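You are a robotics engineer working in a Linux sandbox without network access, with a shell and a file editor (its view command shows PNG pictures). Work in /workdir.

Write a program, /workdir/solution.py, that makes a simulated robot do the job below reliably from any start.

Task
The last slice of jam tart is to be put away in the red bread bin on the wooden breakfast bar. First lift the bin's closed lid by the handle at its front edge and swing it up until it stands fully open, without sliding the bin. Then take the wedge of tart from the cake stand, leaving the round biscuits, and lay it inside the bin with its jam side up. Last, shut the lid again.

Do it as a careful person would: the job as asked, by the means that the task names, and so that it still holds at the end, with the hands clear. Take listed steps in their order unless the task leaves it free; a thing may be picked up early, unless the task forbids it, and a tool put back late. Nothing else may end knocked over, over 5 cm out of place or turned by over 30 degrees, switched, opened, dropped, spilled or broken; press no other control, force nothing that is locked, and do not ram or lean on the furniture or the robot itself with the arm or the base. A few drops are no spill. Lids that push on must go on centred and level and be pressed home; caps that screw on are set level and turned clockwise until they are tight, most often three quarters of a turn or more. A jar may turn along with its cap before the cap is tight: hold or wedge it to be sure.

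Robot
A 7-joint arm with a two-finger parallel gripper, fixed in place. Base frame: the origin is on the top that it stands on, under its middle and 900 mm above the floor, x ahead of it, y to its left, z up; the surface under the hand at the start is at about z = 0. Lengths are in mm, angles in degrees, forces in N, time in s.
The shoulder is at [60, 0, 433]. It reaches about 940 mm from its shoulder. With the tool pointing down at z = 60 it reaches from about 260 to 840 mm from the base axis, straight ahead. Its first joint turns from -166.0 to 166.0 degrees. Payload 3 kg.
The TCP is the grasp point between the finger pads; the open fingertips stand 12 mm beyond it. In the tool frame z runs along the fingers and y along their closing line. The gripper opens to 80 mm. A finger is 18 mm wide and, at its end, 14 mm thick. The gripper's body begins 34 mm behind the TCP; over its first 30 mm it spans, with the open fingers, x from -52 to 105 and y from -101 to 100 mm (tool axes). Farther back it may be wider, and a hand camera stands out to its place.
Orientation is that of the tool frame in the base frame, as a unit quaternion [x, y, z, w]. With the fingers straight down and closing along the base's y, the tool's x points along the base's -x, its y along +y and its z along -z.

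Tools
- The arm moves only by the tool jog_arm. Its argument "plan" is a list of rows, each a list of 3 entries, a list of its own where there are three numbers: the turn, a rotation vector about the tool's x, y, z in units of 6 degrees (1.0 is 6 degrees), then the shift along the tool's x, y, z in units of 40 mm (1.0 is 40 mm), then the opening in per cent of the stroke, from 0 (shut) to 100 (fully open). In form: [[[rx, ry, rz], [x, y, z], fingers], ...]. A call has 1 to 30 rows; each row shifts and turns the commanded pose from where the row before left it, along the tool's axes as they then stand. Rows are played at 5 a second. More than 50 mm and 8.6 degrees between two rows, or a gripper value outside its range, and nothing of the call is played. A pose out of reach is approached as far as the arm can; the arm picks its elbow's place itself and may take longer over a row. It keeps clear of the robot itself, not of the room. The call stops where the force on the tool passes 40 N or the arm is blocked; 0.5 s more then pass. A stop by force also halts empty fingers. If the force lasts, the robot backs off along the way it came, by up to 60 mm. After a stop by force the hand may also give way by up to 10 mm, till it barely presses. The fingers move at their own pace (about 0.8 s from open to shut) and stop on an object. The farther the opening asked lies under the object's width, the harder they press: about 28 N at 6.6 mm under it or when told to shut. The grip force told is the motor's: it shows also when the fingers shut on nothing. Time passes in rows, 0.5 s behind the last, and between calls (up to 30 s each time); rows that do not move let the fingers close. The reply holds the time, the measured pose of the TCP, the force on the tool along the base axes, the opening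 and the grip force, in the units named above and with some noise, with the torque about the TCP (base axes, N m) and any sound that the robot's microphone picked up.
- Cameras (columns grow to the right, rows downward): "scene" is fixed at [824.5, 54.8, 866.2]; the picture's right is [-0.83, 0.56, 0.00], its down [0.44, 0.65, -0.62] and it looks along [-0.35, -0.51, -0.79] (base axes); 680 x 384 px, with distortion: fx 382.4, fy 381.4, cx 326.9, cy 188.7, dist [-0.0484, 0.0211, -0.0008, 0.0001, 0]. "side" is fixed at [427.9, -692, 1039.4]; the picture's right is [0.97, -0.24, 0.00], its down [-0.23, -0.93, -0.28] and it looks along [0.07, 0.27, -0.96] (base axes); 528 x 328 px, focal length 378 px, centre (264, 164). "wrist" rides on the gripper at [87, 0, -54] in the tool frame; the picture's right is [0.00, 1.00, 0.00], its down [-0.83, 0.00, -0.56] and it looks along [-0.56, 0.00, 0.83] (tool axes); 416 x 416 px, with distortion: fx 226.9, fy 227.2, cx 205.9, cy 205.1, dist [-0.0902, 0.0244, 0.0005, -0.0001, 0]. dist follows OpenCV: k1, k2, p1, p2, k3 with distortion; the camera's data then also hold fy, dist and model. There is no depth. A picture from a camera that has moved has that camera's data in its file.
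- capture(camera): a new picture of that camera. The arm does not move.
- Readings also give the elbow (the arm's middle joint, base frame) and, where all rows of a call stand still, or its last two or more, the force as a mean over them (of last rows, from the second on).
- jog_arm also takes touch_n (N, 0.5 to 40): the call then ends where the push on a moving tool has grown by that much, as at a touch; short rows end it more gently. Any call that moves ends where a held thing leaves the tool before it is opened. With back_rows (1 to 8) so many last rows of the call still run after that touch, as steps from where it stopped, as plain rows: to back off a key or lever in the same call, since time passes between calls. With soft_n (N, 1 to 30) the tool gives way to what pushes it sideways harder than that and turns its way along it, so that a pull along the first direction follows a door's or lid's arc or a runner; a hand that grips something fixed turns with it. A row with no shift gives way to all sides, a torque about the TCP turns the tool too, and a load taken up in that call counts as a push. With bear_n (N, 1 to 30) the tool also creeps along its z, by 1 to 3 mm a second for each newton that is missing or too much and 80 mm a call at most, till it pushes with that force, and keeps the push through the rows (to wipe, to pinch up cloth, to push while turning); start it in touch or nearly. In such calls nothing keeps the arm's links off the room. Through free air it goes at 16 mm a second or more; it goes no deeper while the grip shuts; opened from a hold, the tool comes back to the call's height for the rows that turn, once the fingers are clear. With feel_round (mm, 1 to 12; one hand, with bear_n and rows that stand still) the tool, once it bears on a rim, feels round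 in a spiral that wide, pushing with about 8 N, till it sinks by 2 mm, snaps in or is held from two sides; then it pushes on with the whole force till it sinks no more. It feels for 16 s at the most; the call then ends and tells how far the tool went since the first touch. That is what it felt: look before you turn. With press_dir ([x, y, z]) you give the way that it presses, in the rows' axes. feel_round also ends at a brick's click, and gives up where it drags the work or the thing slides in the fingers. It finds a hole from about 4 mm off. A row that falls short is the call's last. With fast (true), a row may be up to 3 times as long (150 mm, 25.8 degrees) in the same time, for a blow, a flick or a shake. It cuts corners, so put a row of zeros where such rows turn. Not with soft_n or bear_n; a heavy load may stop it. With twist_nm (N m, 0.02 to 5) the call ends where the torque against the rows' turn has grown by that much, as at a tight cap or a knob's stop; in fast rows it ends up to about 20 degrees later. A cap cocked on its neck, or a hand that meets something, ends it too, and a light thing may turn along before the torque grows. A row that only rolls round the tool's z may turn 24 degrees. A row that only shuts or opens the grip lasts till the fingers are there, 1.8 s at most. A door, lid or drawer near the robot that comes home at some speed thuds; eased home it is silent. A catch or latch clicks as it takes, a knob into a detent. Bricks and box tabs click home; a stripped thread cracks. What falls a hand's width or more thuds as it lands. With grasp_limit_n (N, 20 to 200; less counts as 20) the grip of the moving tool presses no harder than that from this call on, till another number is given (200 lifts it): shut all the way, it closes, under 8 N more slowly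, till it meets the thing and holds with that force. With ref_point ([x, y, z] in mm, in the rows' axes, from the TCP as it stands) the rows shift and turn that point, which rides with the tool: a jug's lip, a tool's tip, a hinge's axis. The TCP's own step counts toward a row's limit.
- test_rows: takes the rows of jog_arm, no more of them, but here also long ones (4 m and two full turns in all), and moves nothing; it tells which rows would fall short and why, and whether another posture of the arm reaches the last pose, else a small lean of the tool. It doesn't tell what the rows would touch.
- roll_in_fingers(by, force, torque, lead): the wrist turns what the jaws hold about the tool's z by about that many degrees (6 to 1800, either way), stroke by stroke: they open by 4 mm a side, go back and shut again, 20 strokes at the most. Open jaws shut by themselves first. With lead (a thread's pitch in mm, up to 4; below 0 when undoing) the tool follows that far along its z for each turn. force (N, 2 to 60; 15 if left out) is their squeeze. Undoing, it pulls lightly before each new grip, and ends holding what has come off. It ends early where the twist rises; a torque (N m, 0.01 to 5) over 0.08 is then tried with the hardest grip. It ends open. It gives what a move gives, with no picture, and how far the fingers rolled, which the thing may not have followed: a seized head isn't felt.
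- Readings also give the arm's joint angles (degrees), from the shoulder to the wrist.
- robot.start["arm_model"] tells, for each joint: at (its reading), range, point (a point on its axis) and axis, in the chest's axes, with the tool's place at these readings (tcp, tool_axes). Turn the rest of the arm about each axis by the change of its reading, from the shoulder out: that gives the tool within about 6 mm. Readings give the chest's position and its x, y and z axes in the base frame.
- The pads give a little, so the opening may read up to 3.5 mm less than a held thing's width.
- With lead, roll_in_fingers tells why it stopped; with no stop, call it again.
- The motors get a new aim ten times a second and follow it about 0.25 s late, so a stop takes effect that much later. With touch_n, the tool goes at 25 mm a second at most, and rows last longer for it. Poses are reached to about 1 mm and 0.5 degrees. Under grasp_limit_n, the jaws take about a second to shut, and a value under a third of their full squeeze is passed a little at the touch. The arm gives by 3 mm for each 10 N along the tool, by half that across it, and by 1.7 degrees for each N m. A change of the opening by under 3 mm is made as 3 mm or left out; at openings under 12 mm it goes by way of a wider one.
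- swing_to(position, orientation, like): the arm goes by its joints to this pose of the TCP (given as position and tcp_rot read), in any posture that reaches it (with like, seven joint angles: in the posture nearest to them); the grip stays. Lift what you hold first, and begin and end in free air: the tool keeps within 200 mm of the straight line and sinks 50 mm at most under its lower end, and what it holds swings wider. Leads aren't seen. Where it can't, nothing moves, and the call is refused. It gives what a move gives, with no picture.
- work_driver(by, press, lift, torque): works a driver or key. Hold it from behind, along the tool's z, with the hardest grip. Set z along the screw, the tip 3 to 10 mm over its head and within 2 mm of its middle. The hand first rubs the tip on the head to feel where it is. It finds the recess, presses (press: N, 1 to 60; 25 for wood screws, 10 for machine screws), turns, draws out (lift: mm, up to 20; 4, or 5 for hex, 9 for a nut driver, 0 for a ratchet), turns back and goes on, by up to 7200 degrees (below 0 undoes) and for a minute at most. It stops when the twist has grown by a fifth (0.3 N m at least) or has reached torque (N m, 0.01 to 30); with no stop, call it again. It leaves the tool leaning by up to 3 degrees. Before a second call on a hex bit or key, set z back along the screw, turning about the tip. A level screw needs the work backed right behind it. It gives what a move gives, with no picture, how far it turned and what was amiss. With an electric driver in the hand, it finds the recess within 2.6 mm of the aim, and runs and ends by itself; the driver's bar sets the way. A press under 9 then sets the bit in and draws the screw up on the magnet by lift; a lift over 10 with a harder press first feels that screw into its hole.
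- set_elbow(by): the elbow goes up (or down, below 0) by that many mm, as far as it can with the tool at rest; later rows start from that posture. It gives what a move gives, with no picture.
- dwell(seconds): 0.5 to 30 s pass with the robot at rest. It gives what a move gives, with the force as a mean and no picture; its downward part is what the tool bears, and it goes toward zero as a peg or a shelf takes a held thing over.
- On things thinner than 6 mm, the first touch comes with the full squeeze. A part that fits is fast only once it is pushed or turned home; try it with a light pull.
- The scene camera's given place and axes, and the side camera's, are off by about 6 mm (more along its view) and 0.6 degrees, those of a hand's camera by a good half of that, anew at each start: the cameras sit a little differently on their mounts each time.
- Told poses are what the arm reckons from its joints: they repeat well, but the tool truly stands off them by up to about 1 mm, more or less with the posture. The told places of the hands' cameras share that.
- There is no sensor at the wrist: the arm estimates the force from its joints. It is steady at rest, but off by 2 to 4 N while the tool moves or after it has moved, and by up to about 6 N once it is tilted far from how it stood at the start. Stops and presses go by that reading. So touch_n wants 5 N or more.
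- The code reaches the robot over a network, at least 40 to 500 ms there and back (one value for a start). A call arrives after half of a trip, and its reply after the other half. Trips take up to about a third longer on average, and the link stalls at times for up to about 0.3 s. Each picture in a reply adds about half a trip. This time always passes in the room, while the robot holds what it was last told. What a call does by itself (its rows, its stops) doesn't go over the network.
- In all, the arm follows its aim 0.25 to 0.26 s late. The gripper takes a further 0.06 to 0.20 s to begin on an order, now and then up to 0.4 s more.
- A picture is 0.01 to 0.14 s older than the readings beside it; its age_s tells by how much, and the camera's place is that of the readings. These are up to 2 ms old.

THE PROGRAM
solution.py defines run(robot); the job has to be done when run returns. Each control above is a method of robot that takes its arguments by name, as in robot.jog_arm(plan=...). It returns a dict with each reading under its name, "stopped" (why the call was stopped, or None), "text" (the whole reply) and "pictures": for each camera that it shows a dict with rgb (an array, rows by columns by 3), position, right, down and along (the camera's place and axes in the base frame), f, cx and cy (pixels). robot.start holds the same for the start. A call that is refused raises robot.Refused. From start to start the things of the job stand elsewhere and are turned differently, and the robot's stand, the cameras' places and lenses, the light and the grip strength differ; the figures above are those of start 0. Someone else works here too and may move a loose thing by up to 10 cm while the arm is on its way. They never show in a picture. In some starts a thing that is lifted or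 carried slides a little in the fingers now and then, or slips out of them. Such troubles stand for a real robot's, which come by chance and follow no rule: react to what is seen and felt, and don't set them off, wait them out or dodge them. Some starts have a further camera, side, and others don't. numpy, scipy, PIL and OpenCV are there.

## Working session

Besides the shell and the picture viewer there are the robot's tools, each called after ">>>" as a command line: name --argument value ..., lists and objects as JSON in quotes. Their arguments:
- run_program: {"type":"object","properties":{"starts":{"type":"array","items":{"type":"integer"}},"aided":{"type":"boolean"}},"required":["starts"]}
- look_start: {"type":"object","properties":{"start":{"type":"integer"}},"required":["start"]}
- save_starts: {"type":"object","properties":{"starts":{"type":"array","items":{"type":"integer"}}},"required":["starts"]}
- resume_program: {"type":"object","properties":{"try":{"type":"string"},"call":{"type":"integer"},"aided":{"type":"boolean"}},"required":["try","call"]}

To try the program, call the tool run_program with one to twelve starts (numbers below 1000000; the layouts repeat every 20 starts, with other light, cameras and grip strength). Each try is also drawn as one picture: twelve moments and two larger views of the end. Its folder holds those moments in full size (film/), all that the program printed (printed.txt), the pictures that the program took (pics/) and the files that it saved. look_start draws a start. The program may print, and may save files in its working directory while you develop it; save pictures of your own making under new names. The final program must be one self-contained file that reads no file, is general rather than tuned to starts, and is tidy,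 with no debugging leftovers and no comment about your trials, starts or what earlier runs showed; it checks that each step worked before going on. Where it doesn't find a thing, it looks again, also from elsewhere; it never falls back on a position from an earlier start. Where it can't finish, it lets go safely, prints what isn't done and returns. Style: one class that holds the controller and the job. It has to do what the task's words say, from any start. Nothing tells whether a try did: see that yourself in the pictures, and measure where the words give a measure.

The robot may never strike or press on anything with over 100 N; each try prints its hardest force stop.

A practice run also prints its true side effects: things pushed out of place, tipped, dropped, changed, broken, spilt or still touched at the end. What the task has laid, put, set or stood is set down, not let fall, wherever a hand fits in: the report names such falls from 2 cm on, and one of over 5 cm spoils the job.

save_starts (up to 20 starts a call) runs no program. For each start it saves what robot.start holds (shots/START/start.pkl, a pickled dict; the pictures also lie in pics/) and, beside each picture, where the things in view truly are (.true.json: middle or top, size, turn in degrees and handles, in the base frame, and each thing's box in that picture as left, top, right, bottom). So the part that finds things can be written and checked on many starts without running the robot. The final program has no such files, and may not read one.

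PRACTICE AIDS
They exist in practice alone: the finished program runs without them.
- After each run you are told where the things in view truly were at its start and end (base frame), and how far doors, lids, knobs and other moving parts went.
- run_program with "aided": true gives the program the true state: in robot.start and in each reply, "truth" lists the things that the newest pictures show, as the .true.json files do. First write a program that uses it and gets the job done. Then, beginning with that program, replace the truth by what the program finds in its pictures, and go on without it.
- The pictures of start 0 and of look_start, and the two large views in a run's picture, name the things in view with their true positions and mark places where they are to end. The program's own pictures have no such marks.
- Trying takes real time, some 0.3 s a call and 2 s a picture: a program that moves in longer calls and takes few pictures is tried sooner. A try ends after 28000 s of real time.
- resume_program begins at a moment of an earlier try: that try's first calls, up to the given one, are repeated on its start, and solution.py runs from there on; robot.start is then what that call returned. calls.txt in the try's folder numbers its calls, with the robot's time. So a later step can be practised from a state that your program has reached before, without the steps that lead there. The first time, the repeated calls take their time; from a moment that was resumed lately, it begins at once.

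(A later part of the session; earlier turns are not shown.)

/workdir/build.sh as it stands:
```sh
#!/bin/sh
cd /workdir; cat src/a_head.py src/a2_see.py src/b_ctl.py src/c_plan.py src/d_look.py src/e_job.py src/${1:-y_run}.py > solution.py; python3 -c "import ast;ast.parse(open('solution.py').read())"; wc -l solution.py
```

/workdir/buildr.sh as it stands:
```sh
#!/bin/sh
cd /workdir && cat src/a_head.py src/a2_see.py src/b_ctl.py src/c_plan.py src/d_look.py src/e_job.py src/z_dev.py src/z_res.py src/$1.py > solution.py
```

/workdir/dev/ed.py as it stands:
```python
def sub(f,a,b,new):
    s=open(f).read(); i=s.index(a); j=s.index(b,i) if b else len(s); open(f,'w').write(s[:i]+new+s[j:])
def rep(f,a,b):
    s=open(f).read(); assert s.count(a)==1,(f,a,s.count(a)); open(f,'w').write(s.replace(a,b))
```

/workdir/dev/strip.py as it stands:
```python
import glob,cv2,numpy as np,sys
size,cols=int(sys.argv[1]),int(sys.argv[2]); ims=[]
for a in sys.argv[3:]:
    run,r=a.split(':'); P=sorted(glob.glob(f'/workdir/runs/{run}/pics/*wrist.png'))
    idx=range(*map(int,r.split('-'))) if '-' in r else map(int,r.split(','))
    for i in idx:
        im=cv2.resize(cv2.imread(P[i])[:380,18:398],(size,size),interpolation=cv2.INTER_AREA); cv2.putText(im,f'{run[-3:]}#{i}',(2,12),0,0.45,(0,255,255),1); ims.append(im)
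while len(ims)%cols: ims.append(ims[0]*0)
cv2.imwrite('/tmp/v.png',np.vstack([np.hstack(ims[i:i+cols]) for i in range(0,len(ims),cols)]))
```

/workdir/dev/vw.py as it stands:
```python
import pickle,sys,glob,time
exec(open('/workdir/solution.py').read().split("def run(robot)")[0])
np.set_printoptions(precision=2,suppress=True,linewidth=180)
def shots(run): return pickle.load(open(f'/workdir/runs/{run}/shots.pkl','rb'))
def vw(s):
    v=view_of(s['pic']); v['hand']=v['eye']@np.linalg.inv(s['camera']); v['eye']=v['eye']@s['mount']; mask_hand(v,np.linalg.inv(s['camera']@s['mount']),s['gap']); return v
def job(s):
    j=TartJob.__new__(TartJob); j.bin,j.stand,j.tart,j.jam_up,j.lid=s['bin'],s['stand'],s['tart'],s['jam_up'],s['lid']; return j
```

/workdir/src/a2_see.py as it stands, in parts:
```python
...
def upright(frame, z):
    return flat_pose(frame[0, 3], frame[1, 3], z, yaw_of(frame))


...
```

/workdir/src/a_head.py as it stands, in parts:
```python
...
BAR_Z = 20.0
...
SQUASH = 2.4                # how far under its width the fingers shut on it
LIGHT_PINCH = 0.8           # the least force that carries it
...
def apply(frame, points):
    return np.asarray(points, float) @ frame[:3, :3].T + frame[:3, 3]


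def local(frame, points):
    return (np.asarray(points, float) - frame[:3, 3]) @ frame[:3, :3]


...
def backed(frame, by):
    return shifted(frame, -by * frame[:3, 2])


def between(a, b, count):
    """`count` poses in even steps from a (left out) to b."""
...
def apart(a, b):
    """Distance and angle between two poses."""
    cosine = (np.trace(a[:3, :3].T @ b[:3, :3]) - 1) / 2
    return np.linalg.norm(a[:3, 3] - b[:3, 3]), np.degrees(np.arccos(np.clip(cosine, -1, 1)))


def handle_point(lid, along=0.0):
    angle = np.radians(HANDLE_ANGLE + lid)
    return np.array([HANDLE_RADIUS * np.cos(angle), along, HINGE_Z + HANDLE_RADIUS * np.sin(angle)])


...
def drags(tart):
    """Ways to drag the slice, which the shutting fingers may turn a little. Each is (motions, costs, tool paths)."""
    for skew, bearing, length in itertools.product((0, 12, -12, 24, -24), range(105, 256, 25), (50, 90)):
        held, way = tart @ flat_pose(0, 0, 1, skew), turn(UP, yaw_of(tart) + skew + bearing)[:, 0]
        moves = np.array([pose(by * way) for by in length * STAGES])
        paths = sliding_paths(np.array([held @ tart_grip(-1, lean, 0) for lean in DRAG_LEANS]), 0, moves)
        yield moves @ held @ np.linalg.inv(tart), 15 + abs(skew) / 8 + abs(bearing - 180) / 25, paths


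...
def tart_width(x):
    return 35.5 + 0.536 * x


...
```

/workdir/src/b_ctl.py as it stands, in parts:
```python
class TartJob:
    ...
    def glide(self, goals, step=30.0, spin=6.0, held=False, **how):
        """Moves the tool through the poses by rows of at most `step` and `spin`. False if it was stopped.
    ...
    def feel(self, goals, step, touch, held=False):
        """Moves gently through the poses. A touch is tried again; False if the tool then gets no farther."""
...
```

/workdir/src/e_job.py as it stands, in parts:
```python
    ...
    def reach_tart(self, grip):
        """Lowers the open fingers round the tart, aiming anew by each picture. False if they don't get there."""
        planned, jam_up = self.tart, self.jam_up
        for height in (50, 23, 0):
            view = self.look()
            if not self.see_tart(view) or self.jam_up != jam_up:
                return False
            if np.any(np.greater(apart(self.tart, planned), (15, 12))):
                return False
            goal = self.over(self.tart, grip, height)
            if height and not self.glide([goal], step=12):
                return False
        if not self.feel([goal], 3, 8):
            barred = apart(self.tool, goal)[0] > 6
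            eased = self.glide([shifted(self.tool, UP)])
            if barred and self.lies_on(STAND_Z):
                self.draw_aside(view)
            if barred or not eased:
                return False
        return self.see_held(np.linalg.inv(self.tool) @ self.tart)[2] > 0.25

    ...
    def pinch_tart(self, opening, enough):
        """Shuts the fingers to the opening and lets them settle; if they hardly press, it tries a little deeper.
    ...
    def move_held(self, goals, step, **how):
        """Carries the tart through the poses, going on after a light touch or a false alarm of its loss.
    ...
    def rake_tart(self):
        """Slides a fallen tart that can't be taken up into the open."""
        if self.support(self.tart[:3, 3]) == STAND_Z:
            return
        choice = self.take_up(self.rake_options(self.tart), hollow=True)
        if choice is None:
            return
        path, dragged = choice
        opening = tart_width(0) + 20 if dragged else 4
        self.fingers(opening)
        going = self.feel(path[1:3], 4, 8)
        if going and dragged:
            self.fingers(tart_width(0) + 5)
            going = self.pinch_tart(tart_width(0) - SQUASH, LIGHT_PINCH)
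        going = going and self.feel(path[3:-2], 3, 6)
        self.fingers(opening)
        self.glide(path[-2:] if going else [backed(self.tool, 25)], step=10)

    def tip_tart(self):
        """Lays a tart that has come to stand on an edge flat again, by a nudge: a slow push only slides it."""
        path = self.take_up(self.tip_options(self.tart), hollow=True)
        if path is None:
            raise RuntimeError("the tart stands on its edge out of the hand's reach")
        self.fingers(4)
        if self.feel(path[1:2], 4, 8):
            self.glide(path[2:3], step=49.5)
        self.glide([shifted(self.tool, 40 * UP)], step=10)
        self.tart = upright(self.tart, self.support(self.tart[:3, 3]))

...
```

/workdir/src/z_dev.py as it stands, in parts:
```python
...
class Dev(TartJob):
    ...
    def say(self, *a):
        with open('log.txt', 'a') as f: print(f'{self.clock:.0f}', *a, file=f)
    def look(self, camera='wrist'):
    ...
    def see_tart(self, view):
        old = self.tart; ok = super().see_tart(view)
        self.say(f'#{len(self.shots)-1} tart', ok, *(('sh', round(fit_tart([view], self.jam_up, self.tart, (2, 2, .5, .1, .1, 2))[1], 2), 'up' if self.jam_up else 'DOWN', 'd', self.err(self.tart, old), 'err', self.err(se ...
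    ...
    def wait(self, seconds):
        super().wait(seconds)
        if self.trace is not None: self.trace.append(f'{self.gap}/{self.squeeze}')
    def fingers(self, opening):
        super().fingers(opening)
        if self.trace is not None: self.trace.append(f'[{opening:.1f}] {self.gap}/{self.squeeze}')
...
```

>>> run_program --starts '[0,2,13,17,11,16]' --aided true

```text
start 0: the program ran to its end; ended at 370 s after 199 calls; force stops 0; side effects: none; picture: runs/084_start0/film.png
truly, at the start (base frame, mm): bread bin lid middle [674.0, -382.0, 136.0], turned to -0.0 degrees (shut 0.0, open 78.0); jam tart slice middle [382.0, -660.0, 109.0], turned -117.0 degrees; bread bin middle [730.0, -417.0, 113.0], turned -122.0 degrees; calculator key 7 middle [293.0, -244.0, 16.0], slid to -0.0 (shut 0.0, open 3.0); calculator key 4 middle [272.0, -231.0, 16.0], slid to -0.0 (shut 0.0, open 3.0); calculator key 8 middle [280.0, -264.0, 16.0], slid to -0.0 (shut 0.0, open 3.0); calculator key 5 middle [259.0, -252.0, 16.0], slid to -0.0 (shut 0.0, open 3.0); calculator key 1 middle [251.0, -218.0, 16.0], slid to -0.0 (shut 0.0, open 3.0); calculator key 9 middle [268.0, -285.0, 16.0], slid to -0.0 (shut 0.0, open 3.0); calculator key 2 middle [238.0, -239.0, 16.0], slid to -0.0 (shut 0.0, open 3.0); grater presser middle [25.0, -313.0, 196.0], turned to -0.0 degrees (shut 0.0, open 120.0); calculator key 6 middle [247.0, -272.0, 16.0], slid to -0.0 (shut 0.0, open 3.0); calculator clear key middle [230.0, -206.0, 16.0], slid to -0.0 (shut 0.0, open 3.0); calculator divide key middle [256.0, -305.0, 16.0], slid to -0.0 (shut 0.0, open 3.0); calculator middle [262.0, -267.0, 7.0], turned -121.0 degrees; calculator key 3 middle [226.0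, -260.0, 16.0], slid to -0.0 (shut 0.0, open 3.0)
truly, at the end (base frame, mm): bread bin lid middle [836.0, -483.0, 160.0], turned to 78.0 degrees (shut 0.0, open 78.0); jam tart slice middle [513.0, -563.0, 29.0], turned -75.0 degrees; bread bin top [738.0, -422.0, 30.0], turned -122.0 degrees; bread bin middle [730.0, -417.0, 113.0], turned -122.0 degrees; cake stand middle [428.0, -674.0, 63.0], turned -129.0 degrees; hard cheese piece middle [180.0, -471.0, 25.0], turned -117.0 degrees; chocolate chip biscuit middle [445.0, -685.0, 106.0], turned -149.0 degrees; hard cheese piece middle [126.0, -538.0, 25.0], turned -118.0 degrees; dipped biscuit middle [473.0, -631.0, 106.0], turned -149.0 degrees; dipped biscuit middle [479.0, -663.0, 117.0], turned -148.0 degrees; hard cheese piece middle [130.0, -486.0, 25.0], turned -117.0 degrees; olive wood board middle [128.0, -512.0, 7.0], turned -129.0 degrees; cocoa biscuit middle [439.0, -746.0, 106.0], turned -149.0 degrees; hard cheese piece middle [76.0, -553.0, 25.0], turned -150.0 degrees; juice glass middle [30.0, -729.0, 48.0], turned -129.0 degrees; calculator divide key middle [256.0, -305.0, 16.0], slid to -0.0 (shut 0.0, open 3.0)
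truly, parts that move: bread bin lid turns from 0 (shut) to 78 (open) degrees: -0 at the start, -0 to 78 on the way, 78 at the end; calculator key 7 slides from 0 (shut) to 3 (open) mm: -0 at the start, -0 to -0 on the way, -0 at the end; calculator key 4 slides from 0 (shut) to 3 (open) mm: -0 at the start, -0 to -0 on the way, -0 at the end; calculator key 8 slides from 0 (shut) to 3 (open) mm: -0 at the start, -0 to -0 on the way, -0 at the end; calculator key 5 slides from 0 (shut) to 3 (open) mm: -0 at the start, -0 to -0 on the way, -0 at the end; calculator key 1 slides from 0 (shut) to 3 (open) mm: -0 at the start, -0 to -0 on the way, -0 at the end; calculator key 9 slides from 0 (shut) to 3 (open) mm: -0 at the start, -0 to -0 on the way, -0 at the end; calculator key 2 slides from 0 (shut) to 3 (open) mm: -0 at the start, -0 to -0 on the way, -0 at the end
Not done: lay the tart in the bin, shut the lid (the tart is nowhere to be seen).

start 2: the program ran to its end; ended at 658 s after 365 calls; force stops 0; side effects: tart slice tipped; tart slice was dropped, not set down; picture: runs/084_start2/film.png
truly, at the start (base frame, mm): bread bin lid middle [88.0, 744.0, 136.0], turned to -0.0 degrees (shut 0.0, open 78.0); jam tart slice middle [512.0, 713.0, 109.0], turned 5.0 degrees; bread bin middle [85.0, 810.0, 113.0], turned 3.0 degrees; nutcracker lever middle [-287.0, 239.0, 180.0], turned to 0.1 degrees (shut 0.0, open 55.0)
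truly, at the end (base frame, mm): bread bin lid middle [78.0, 935.0, 160.0], turned to 78.0 degrees (shut 0.0, open 78.0); jam tart slice middle [354.0, 717.0, 29.0], turned 17.0 degrees; bread bin top [84.0, 819.0, 30.0], turned 3.0 degrees; bread bin middle [85.0, 810.0, 113.0], turned 3.0 degrees; dipped biscuit middle [439.0, 774.0, 106.0], turned -27.0 degrees; dipped biscuit middle [462.0, 796.0, 117.0], turned -26.0 degrees; chocolate chip biscuit middle [499.0, 779.0, 106.0], turned -27.0 degrees; cake stand middle [499.0, 759.0, 63.0], turned -7.0 degrees; cocoa biscuit middle [555.0, 807.0, 106.0], turned -27.0 degrees; hard cheese piece middle [488.0, 391.0, 25.0], turned 5.0 degrees; calculator divide key middle [308.0, 366.0, 16.0], slid to -0.0 (shut 0.0, open 3.0); calculator key 9 middle [284.0, 365.0, 16.0], slid to -0.0 (shut 0.0, open 3.0); calculator key 8 middle [260.0, 365.0, 16.0], slid to -0.0 (shut 0.0, open 3.0); calculator key 7 middle [236.0, 364.0, 16.0], slid to -0.0 (shut 0.0, open 3.0); calculator times key middle [308.0, 341.0, 16.0], slid to -0.0 (shut 0.0, open 3.0); calculator middle [272.0, 351.0, 7.0], turned 1.0 degrees
truly, parts that move: bread bin lid turns from 0 (shut) to 78 (open) degrees: -0 at the start, -0 to 78 on the way, 78 at the end; nutcracker lever turns from 0 (shut) to 55 (open) degrees: 0.1 at the start, 0.1 to 0.1 on the way, 0.1 at the end; calculator key 7 slides from 0 (shut) to 3 (open) mm: -0 at the start, -0 to -0 on the way, -0 at the end; calculator key 8 slides from 0 (shut) to 3 (open) mm: -0 at the start, -0 to -0 on the way, -0 at the end; calculator key 4 slides from 0 (shut) to 3 (open) mm: -0 at the start, -0 to -0 on the way, -0 at the end; calculator key 9 slides from 0 (shut) to 3 (open) mm: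 -0 at the start, -0 to -0 on the way, -0 at the end; calculator key 5 slides from 0 (shut) to 3 (open) mm: -0 at the start, -0 to -0 on the way, -0 at the end; calculator divide key slides from 0 (shut) to 3 (open) mm: -0 at the start, -0 to -0 on the way, -0 at the end
Not done: lay the tart in the bin, shut the lid (the tart could not be laid in with its jam side up).

start 13: the program ran to its end; ended at 353 s after 224 calls; force stops 0; side effects: none; picture: runs/084_start13/film.png
truly, at the start (base frame, mm): bread bin lid middle [278.0, -295.0, 136.0], turned to -0.0 degrees (shut 0.0, open 78.0); jam tart slice middle [226.0, -711.0, 109.0], turned -78.0 degrees; bread bin middle [345.0, -301.0, 113.0], turned -95.0 degrees; grater presser middle [-228.0, -697.0, 196.0], turned to -0.0 degrees (shut 0.0, open 120.0); calculator key 7 middle [-62.0, -476.0, 16.0], slid to -0.0 (shut 0.0, open 3.0); calculator key 8 middle [-59.0, -499.0, 16.0], slid to -0.0 (shut 0.0, open 3.0); calculator key 4 middle [-86.0, -479.0, 16.0], slid to -0.0 (shut 0.0, open 3.0); calculator key 5 middle [-83.0, -503.0, 16.0], slid to -0.0 (shut 0.0, open 3.0); calculator key 9 middle [-56.0, -523.0, 16.0], slid to -0.0 (shut 0.0, open 3.0); calculator key 1 middle [-111.0, -482.0, 16.0], slid to -0.0 (shut 0.0, open 3.0); calculator key 6 middle [-80.0, -526.0, 16.0], slid to -0.0 (shut 0.0, open 3.0); calculator key 2 middle [-107.0, -506.0, 16.0], slid to -0.0 (shut 0.0, open 3.0); calculator divide key middle [-53.0, -547.0, 16.0], slid to -0.0 (shut 0.0, open 3.0); calculator key 3 middle [-104.0, -530.0, 16.0], slid to -0.0 (shut 0.0, open 3.0); calculator clear key middle [-135.0, -485.0, 16.0], slid to -0.0 (shut 0.0, open 3.0); grater crank middle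 [-222.0, -681.0, 121.0], turned to -0.0 degrees (shut 0.0, open 360.0)
truly, at the end (base frame, mm): bread bin lid middle [278.0, -294.0, 136.0], turned to -0.0 degrees (shut 0.0, open 78.0); jam tart slice middle [303.0, -297.0, 39.0], turned 177.0 degrees; bread bin middle [345.0, -301.0, 113.0], turned -95.0 degrees
truly, parts that move: bread bin lid turns from 0 (shut) to 78 (open) degrees: -0 at the start, -0 to 78 on the way, -0 at the end; grater presser turns from 0 (shut) to 120 (open) degrees: -0 at the start, -0 to -0 on the way, -0 at the end; calculator key 7 slides from 0 (shut) to 3 (open) mm: -0 at the start, -0 to -0 on the way, -0 at the end; calculator key 8 slides from 0 (shut) to 3 (open) mm: -0 at the start, -0 to -0 on the way, -0 at the end; calculator key 4 slides from 0 (shut) to 3 (open) mm: -0 at the start, -0 to -0 on the way, -0 at the end; calculator key 5 slides from 0 (shut) to 3 (open) mm: -0 at the start, -0 to -0 on the way, -0 at the end; calculator key 9 slides from 0 (shut) to 3 (open) mm: -0 at the start, -0 to -0 on the way, -0 at the end; calculator key 1 slides from 0 (shut) to 3 (open) mm: -0 at the start, -0 to -0 on the way, -0 at the end
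Done: the tart lies in the bin and the lid is shut.

start 17: the program ran to its end; ended at 203 s after 107 calls; force stops 0; side effects: tart slice tipped; jam tart slice was let fall 4 cm into its place; picture: runs/084_start17/film.png
truly, at the start (base frame, mm): bread bin lid middle [424.0, 647.0, 136.0], turned to -0.0 degrees (shut 0.0, open 78.0); jam tart slice middle [754.0, 325.0, 109.0], turned -29.0 degrees; bread bin middle [468.0, 697.0, 113.0], turned -41.0 degrees; nutcracker lever middle [-170.0, 390.0, 180.0], turned to 0.1 degrees (shut 0.0, open 55.0)
truly, at the end (base frame, mm): bread bin lid middle [550.0, 790.0, 160.0], turned to 78.0 degrees (shut 0.0, open 78.0); jam tart slice middle [611.0, 349.0, 73.0], turned 138.0 degrees; bread bin middle [468.0, 697.0, 113.0], turned -41.0 degrees; hard cheese piece middle [555.0, 76.0, 25.0], turned -29.0 degrees; hard cheese piece middle [620.0, 19.0, 25.0], turned -31.0 degrees; hard cheese piece middle [568.0, 25.0, 25.0], turned -29.0 degrees; cake stand middle [770.0, 371.0, 63.0], turned -41.0 degrees; olive wood board middle [594.0, 22.0, 7.0], turned -41.0 degrees; chocolate chip biscuit middle [784.0, 387.0, 106.0], turned -61.0 degrees; dipped biscuit middle [729.0, 417.0, 106.0], turned -61.0 degrees; hard cheese piece middle [632.0, -32.0, 25.0], turned -63.0 degrees; dipped biscuit middle [762.0, 422.0, 116.0], turned -60.0 degrees; cocoa biscuit middle [843.0, 378.0, 106.0], turned -61.0 degrees; calculator divide key middle [392.0, 158.0, 16.0], slid to -0.0 (shut 0.0, open 3.0); calculator times key middle [379.0, 137.0, 16.0], slid to -0.0 (shut 0.0, open 3.0); calculator key 9 middle [372.0, 171.0, 16.0], slid to -0.0 (shut 0.0, open 3.0)
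truly, parts that move: bread bin lid turns from 0 (shut) to 78 (open) degrees: -0 at the start, -0 to 78 on the way, 78 at the end; nutcracker lever turns from 0 (shut) to 55 (open) degrees: 0.1 at the start, 0.1 to 0.1 on the way, 0.1 at the end; calculator key 7 slides from 0 (shut) to 3 (open) mm: -0 at the start, -0 to -0 on the way, -0 at the end; calculator key 8 slides from 0 (shut) to 3 (open) mm: -0 at the start, -0 to -0 on the way, -0 at the end; calculator key 4 slides from 0 (shut) to 3 (open) mm: -0 at the start, -0 to -0 on the way, -0 at the end; calculator key 9 slides from 0 (shut) to 3 (open) mm: -0 at the start, -0 to -0 on the way, -0 at the end; calculator key 5 slides from 0 (shut) to 3 (open) mm: -0 at the start, -0 to -0 on the way, -0 at the end; calculator key 1 slides from 0 (shut) to 3 (open) mm: -0 at the start, -0 to -0 on the way, -0 at the end
Not done: lay the tart in the bin, shut the lid (the tart is nowhere to be seen).

start 11: the program ran to its end; ended at 259 s after 151 calls; force stops 0; side effects: none; picture: runs/084_start11/film.png
truly, at the start (base frame, mm): bread bin lid middle [347.0, -133.0, 136.0], turned to -0.0 degrees (shut 0.0, open 78.0); jam tart slice middle [291.0, -569.0, 109.0], turned -74.0 degrees; bread bin middle [414.0, -134.0, 113.0], turned -91.0 degrees
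truly, at the end (base frame, mm): bread bin lid middle [347.0, -133.0, 136.0], turned to -0.0 degrees (shut 0.0, open 78.0); jam tart slice middle [359.0, -130.0, 39.0], turned 30.0 degrees; bread bin middle [413.0, -134.0, 113.0], turned -91.0 degrees
truly, parts that move: bread bin lid turns from 0 (shut) to 78 (open) degrees: -0 at the start, -0 to 78 on the way, -0 at the end; calculator divide key slides from 0 (shut) to 3 (open) mm: -0 at the start, -0 to -0 on the way, -0 at the end; calculator key 9 slides from 0 (shut) to 3 (open) mm: -0 at the start, -0 to -0 on the way, -0 at the end; calculator key 8 slides from 0 (shut) to 3 (open) mm: -0 at the start, -0 to -0 on the way, -0 at the end; calculator key 7 slides from 0 (shut) to 3 (open) mm: -0 at the start, -0 to -0 on the way, -0 at the end; calculator times key slides from 0 (shut) to 3 (open) mm: -0 at the start, -0 to -0 on the way, -0 at the end; calculator key 6 slides from 0 (shut) to 3 (open) mm: -0 at the start, -0 to -0 on the way, -0 at the end; calculator key 5 slides from 0 (shut) to 3 (open) mm: -0 at the start, -0 to -0 on the way, -0 at the end
Done: the tart lies in the bin and the lid is shut.

start 16: the program ran to its end; ended at 182 s after 130 calls; force stops 0; side effects: none; picture: runs/084_start16/film.png
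truly, at the start (base frame, mm): bread bin lid middle [313.0, -350.0, 136.0], turned to -0.0 degrees (shut 0.0, open 78.0); jam tart slice middle [250.0, -760.0, 109.0], turned -80.0 degrees; bread bin middle [379.0, -355.0, 113.0], turned -94.0 degrees; calculator divide key middle [-64.0, -536.0, 16.0], slid to -0.0 (shut 0.0, open 3.0); calculator key 9 middle [-66.0, -512.0, 16.0], slid to -0.0 (shut 0.0, open 3.0); calculator key 8 middle [-69.0, -488.0, 16.0], slid to -0.0 (shut 0.0, open 3.0); calculator times key middle [-88.0, -539.0, 16.0], slid to -0.0 (shut 0.0, open 3.0); calculator key 7 middle [-71.0, -464.0, 16.0], slid to -0.0 (shut 0.0, open 3.0); calculator key 6 middle [-91.0, -515.0, 16.0], slid to -0.0 (shut 0.0, open 3.0); calculator key 5 middle [-93.0, -491.0, 16.0], slid to -0.0 (shut 0.0, open 3.0); calculator key 4 middle [-96.0, -467.0, 16.0], slid to -0.0 (shut 0.0, open 3.0); calculator middle [-82.0, -502.0, 7.0], turned -84.0 degrees; calculator minus key middle [-113.0, -541.0, 16.0], slid to -0.0 (shut 0.0, open 3.0); calculator key 3 middle [-115.0, -517.0, 16.0], slid to -0.0 (shut 0.0, open 3.0); calculator key 2 middle [-118.0, -493.0, 16.0], slid to -0.0 (shut 0.0, open 3.0); calculator key 1 middle [-120.0, -470.0, 16.0], slid to -0.0 (shut 0.0, open 3.0)
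truly, at the end (base frame, mm): bread bin lid middle [312.0, -350.0, 136.0], turned to -0.0 degrees (shut 0.0, open 78.0); jam tart slice middle [337.0, -355.0, 39.0], turned -2.0 degrees; bread bin middle [379.0, -355.0, 113.0], turned -94.0 degrees
truly, parts that move: bread bin lid turns from 0 (shut) to 78 (open) degrees: -0 at the start, -0 to 78 on the way, -0 at the end; calculator divide key slides from 0 (shut) to 3 (open) mm: -0 at the start, -0 to -0 on the way, -0 at the end; calculator key 9 slides from 0 (shut) to 3 (open) mm: -0 at the start, -0 to -0 on the way, -0 at the end; calculator key 8 slides from 0 (shut) to 3 (open) mm: -0 at the start, -0 to -0 on the way, -0 at the end; calculator times key slides from 0 (shut) to 3 (open) mm: -0 at the start, -0 to -0 on the way, -0 at the end; calculator key 7 slides from 0 (shut) to 3 (open) mm: -0 at the start, -0 to -0 on the way, -0 at the end; calculator key 6 slides from 0 (shut) to 3 (open) mm: -0 at the start, -0 to -0 on the way, -0 at the end; calculator key 5 slides from 0 (shut) to 3 (open) mm: -0 at the start, -0 to -0 on the way, -0 at the end
Done: the tart lies in the bin and the lid is shut.
```

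```bash
cd /workdir && ./build.sh; cat > dev/rec.sh <<'EOF'
#!/bin/sh
# usage: rec.sh RUN lines starts... -> the recovery steps after a forced drop
r=$1; n=$2; shift; shift
for s in "$@"; do echo "== $s"; sed -n '/DROPPED/,$p' /workdir/runs/${r}_start$s/log.txt | grep -E "DROPPED|measured|rake |tip |NO OPTION [rt]|grip|LOST|pinch|reach False" | sed -E 's/ err .*//; s/ asked.*(\/[0-9.-]+)$/ \1/; s/([0-9])\.[0-9]* /\1 /g; s/  +/ /g' | cut -c1-100 | head -$n; done
EOF
chmod +x dev/rec.sh; dev/rec.sh 084 15 0 2 13 17 11 16; python3 dev/strip.py 300 5 084_start17:11,14,18 084_start0:-2,-6
```

```text
1688 solution.py
== 0
81 DROPPED [279 228 135.6] stand [165 376 100 ]
102 measured True [270 276 20 ] head -168 up [0 0.] true tilt 0
115 rake drag [285 273 37.5] [289 183 37.5] lean 38 room 3.0
148 pinch True W 33 /1.2
183 measured True [244 228 20 ] head 134 up [0 0.] true tilt 0
193 rake drag [249 213 37.4] [279 128 37.4] lean 44 room 7.0
228 pinch False W 33 /0.0
344 measured False [151 236 20 ] head 134 up [0 0.] true tilt 0
== 2
74 DROPPED [247 276 135.8] stand [114 410 100 ]
189 measured True [188 284 20 ] head 153 up [0 0.] true tilt 180
202 rake swivel [246 290 38.5] [223 244 38.5] lean 40 room 9.0
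253 measured True [173 270 20 ] head 128 up [0 0.] true tilt 180
266 rake swivel [224 261 38.5] [190 230 38.5] lean 40 room 2.0
313 measured True [153 263 20 ] head 106 up [0 0.] true tilt 180
313 NO OPTION rake_tart
345 measured True [153 263 20.] head 106 up [0 0.] true tilt 180
345 NO OPTION rake_tart
375 measured True [152 263 20 ] head 106 up [0 0.] true tilt 180
375 NO OPTION rake_tart
406 measured True [152 263 20 ] head 106 up [0 0.] true tilt 180
406 NO OPTION rake_tart
438 measured True [153 263 20 ] head 106 up [0 0.] true tilt 180
438 NO OPTION rake_tart
== 13
75 DROPPED [231 284 137.2] stand [ 83 398 100 ]
90 measured True [217 243 11.9] head -141 up [15 -9.6] true tilt 163
99 rake push [200 284 38.1] [213 204 38.1] lean 50 room 11.0
132 measured True [250 231 1.8] head -107 up [ 4 -10.1] true tilt 169
137 grip -1 -12 [152 143 290 56 0.]
140 reach False
156 measured True [250 231 1.1] head -107 up [ 4 -11.1] true tilt 169
162 grip -1 -12 [152 143 290 56 0.]
176 pinch True W 39 /2.4
213 measured True [143 0 30 ] head 45 up [0 0.] true tilt 180
221 grip 1 -52 1
234 pinch True W 47 /1.3
275 measured True [145 -5 30 ] head 48 up [0 0.] true tilt 0
279 grip -1 -12 [-48 85 245 56 0.]
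293 pinch True W 40 /1.8
== 17
76 DROPPED [222 313 138.4] stand [ 91 442 100 ]
== 11
90 DROPPED [243 283 135.5] stand [111 416 100 ]
111 measured True [195 370 100.] head 124 up [0 0.] true tilt 4
116 grip 1 12 [ 86 105 245 120 0.]
122 reach False
143 measured True [196 369 104.6] head 125 up [-4 0.1] true tilt 4
148 grip 1 12 [ 85 105 285 120 1.]
174 pinch True W 40 /1.3
== 16
82 DROPPED [238 274 134.2] stand [ 98 392 100 ]
97 measured True [292 292 5 ] head 120 up [4 7.5] true tilt 9
101 grip 1 12 [ 60 85 290 56 0.]
121 pinch True W 40 /1.4Traceback (most recent call last):
  File "/workdir/dev/strip.py", line 5, in <module>
    idx=range(*map(int,r.split('-'))) if '-' in r else map(int,r.split(','))
        ~~~~~^^^^^^^^^^^^^^^^^^^^^^^^
ValueError: invalid literal for int() with base 10: ''
```

```bash
cd /workdir && sed -n '/DROPPED/,$p' runs/084_start0/log.txt | cut -c1-170 | sed -n 4,24p; sed -n '/DROPPED/,$p' runs/084_start2/log.txt | cut -c1-130 | head -8; python3 - <<'EOF'
exec(open('/workdir/dev/vw.py').read())
ims=[]
for r,I in (('084_start0',(12,15,17,18,19)),('084_start17',(12,13,15,16,19))):
    S=shots(r); ims.append(np.hstack([cv2.resize(S[i]['pic']['rgb'][:380,18:398,::-1],(260,260),interpolation=cv2.INTER_AREA) for i in I]))
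cv2.imwrite('/tmp/v.png',np.vstack(ims))
EOF
```

```text
102 NO OPTION move_tart
115 rake drag [285.  273.6  37.5] [289.3 183.7  37.5] lean 38 room 3.0
148 pinch True W 33.1 asked 31.0 hand [-19.3   2.5  16.2] [33.1] 32.8/0.0 32.8/0.6 32.8/0.2 32.8/0.1 32.8/0.3 32.8/0.2 [36.5] 36.7/0.1 [32.1] 32.0/0.6 32.0/1.0 32.0/0.4 3
149    stop: stopped in row 1: the held thing left the tool; th F [0.6 0.1 0.7]
170 #15 tart True sh 0.96 up d [ 35.8  41.8   0.  -58.2] err [ 0.1  0.9 -0.5 -0.1]
183 measured True [244.  228.8  20. ] head 134 up [0. 0.] true tilt 0 err [-0.1  0.6 -0.5 -0.1]
183 NO OPTION move_tart
193 rake drag [249.5 213.4  37.4] [279.6 128.6  37.4] lean 44 room 7.0
228 pinch False W 33.1 asked 34.7 hand [-85.  -53.3  16.3] [33.1] 32.8/0.0 32.8/0.0 32.8/0.0 32.8/0.1 32.8/0.1 32.8/0.0 [36.5] 36.7/0.1 [31.1] 31.0/0.0 31.0/0.1 31.0/0.0 
238 #18 tart False
244 #19 tart False
252 #20 tart False
257 #21 tart False
261 #22 tart False
268 #23 tart False
275 #24 tart False
279 #25 tart False
283 #26 tart False
316 #27 tart False
321 #28 tart False
329 #29 tart False
74 DROPPED [247.7 276.9 135.8] stand [114.1 410.  100. ]
81 #12 tart False
87 #13 tart False
94 #14 tart False
98 #15 tart False
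102 #16 tart False
108 #17 tart False
115 #18 tart False
```

View /tmp/v.png

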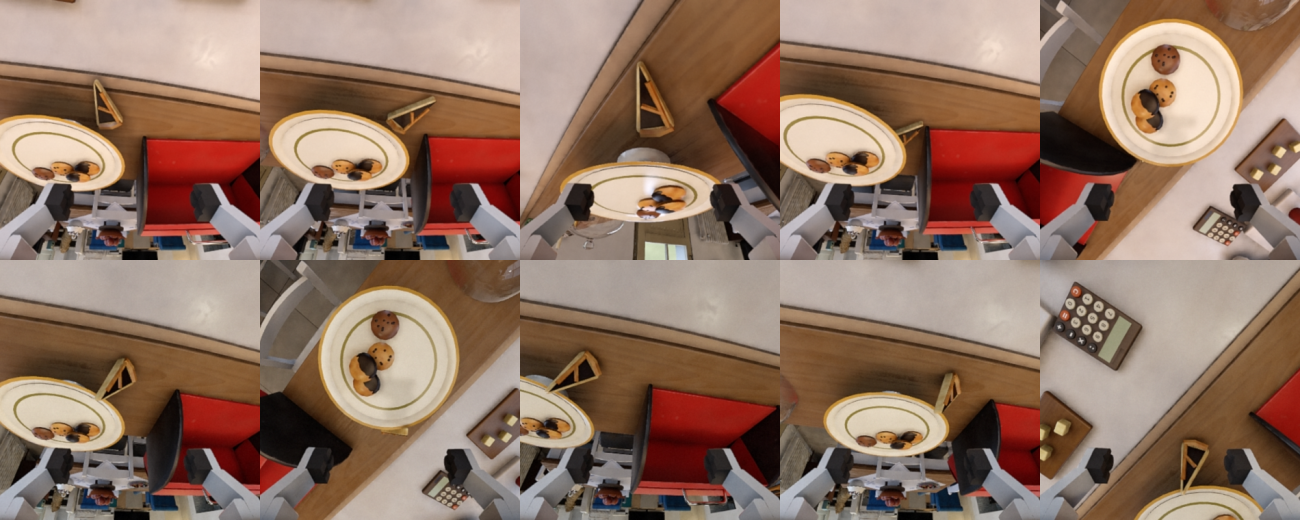

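```bash
cd /workdir && cat > /tmp/e.py <<'EOF'
import sys; sys.path.insert(0,'dev')
from ed import *
rep('src/a_head.py',"range(105, 256, 25), (50, 90)):","range(130, 231, 25), (50, 90)):")
f='src/e_job.py'
sub(f,'        path, dragged = choice','    def tip_tart','''        (path, dragged), planned = choice, self.tart
        if self.see_tart(self.look()) and has_moved(self.tart, planned):
            return
        opening = tart_width(0) + 20 if dragged else 4
        self.fingers(opening)
        going = self.feel(path[1:3], 4, 8)
        if going and dragged:
            self.fingers(tart_width(0) + 5)
            going = self.pinch_tart(tart_width(0) - SQUASH, LIGHT_PINCH) and self.move_held(path[3:-2], 3, touch_n=6)
        elif going:
            going = self.feel(path[3:-2], 3, 6)
        self.fingers(opening)
        self.glide(path[-2:] if going else [backed(self.tool, 25)], step=10)

''')
rep(f,'''            if not self.see_tart(view) or self.jam_up != jam_up:
                return False
            if np.any(np.greater(apart(self.tart, planned), (15, 12))):
                return False
''','''            if not self.see_tart(view) or self.jam_up != jam_up or has_moved(self.tart, planned):
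                return False
''')
rep('src/a_head.py','def handle_point','''def has_moved(now, before):
    distance, angle = apart(now, before)
    return distance > 15 or angle > 12


def handle_point''')
EOF
python3 /tmp/e.py; cat > src/r14.py <<'EOF'
class Drop(Dev):
    dropped = False
    def carry_tart(self, path):
        if self.dropped: return super().carry_tart(path)
        self.dropped = True; taken = np.linalg.inv(path[0]) @ self.tart
        fine = [p for a, b in zip(path[1:10], path[2:11]) for p in between(a, b, 4)]
        far = 195 + int(self.robot.start['pictures']['wrist']['rgb'].sum()) % 220
        fine = [p for p in fine if np.linalg.norm(apply(p @ taken, (13, 0, 0))[:2] - self.stand[:2]) < far]
        self.move_held(path[1:2], 4) and self.move_held(fine, 15)
        self.fingers(70); self.wait(1.5); self.say('DROPPED', far, local(self.bin, self.tool[:3, 3]), 'stand', local(self.bin, self.stand))
        self.tart = upright(self.tool @ taken, BAR_Z)
        return False
def run(robot):
    job = Drop(robot)
    try: job.run()
    finally: pickle.dump(job.shots, open('shots.pkl', 'wb'))
EOF
./buildr.sh r14
```

```text
(no output)
```

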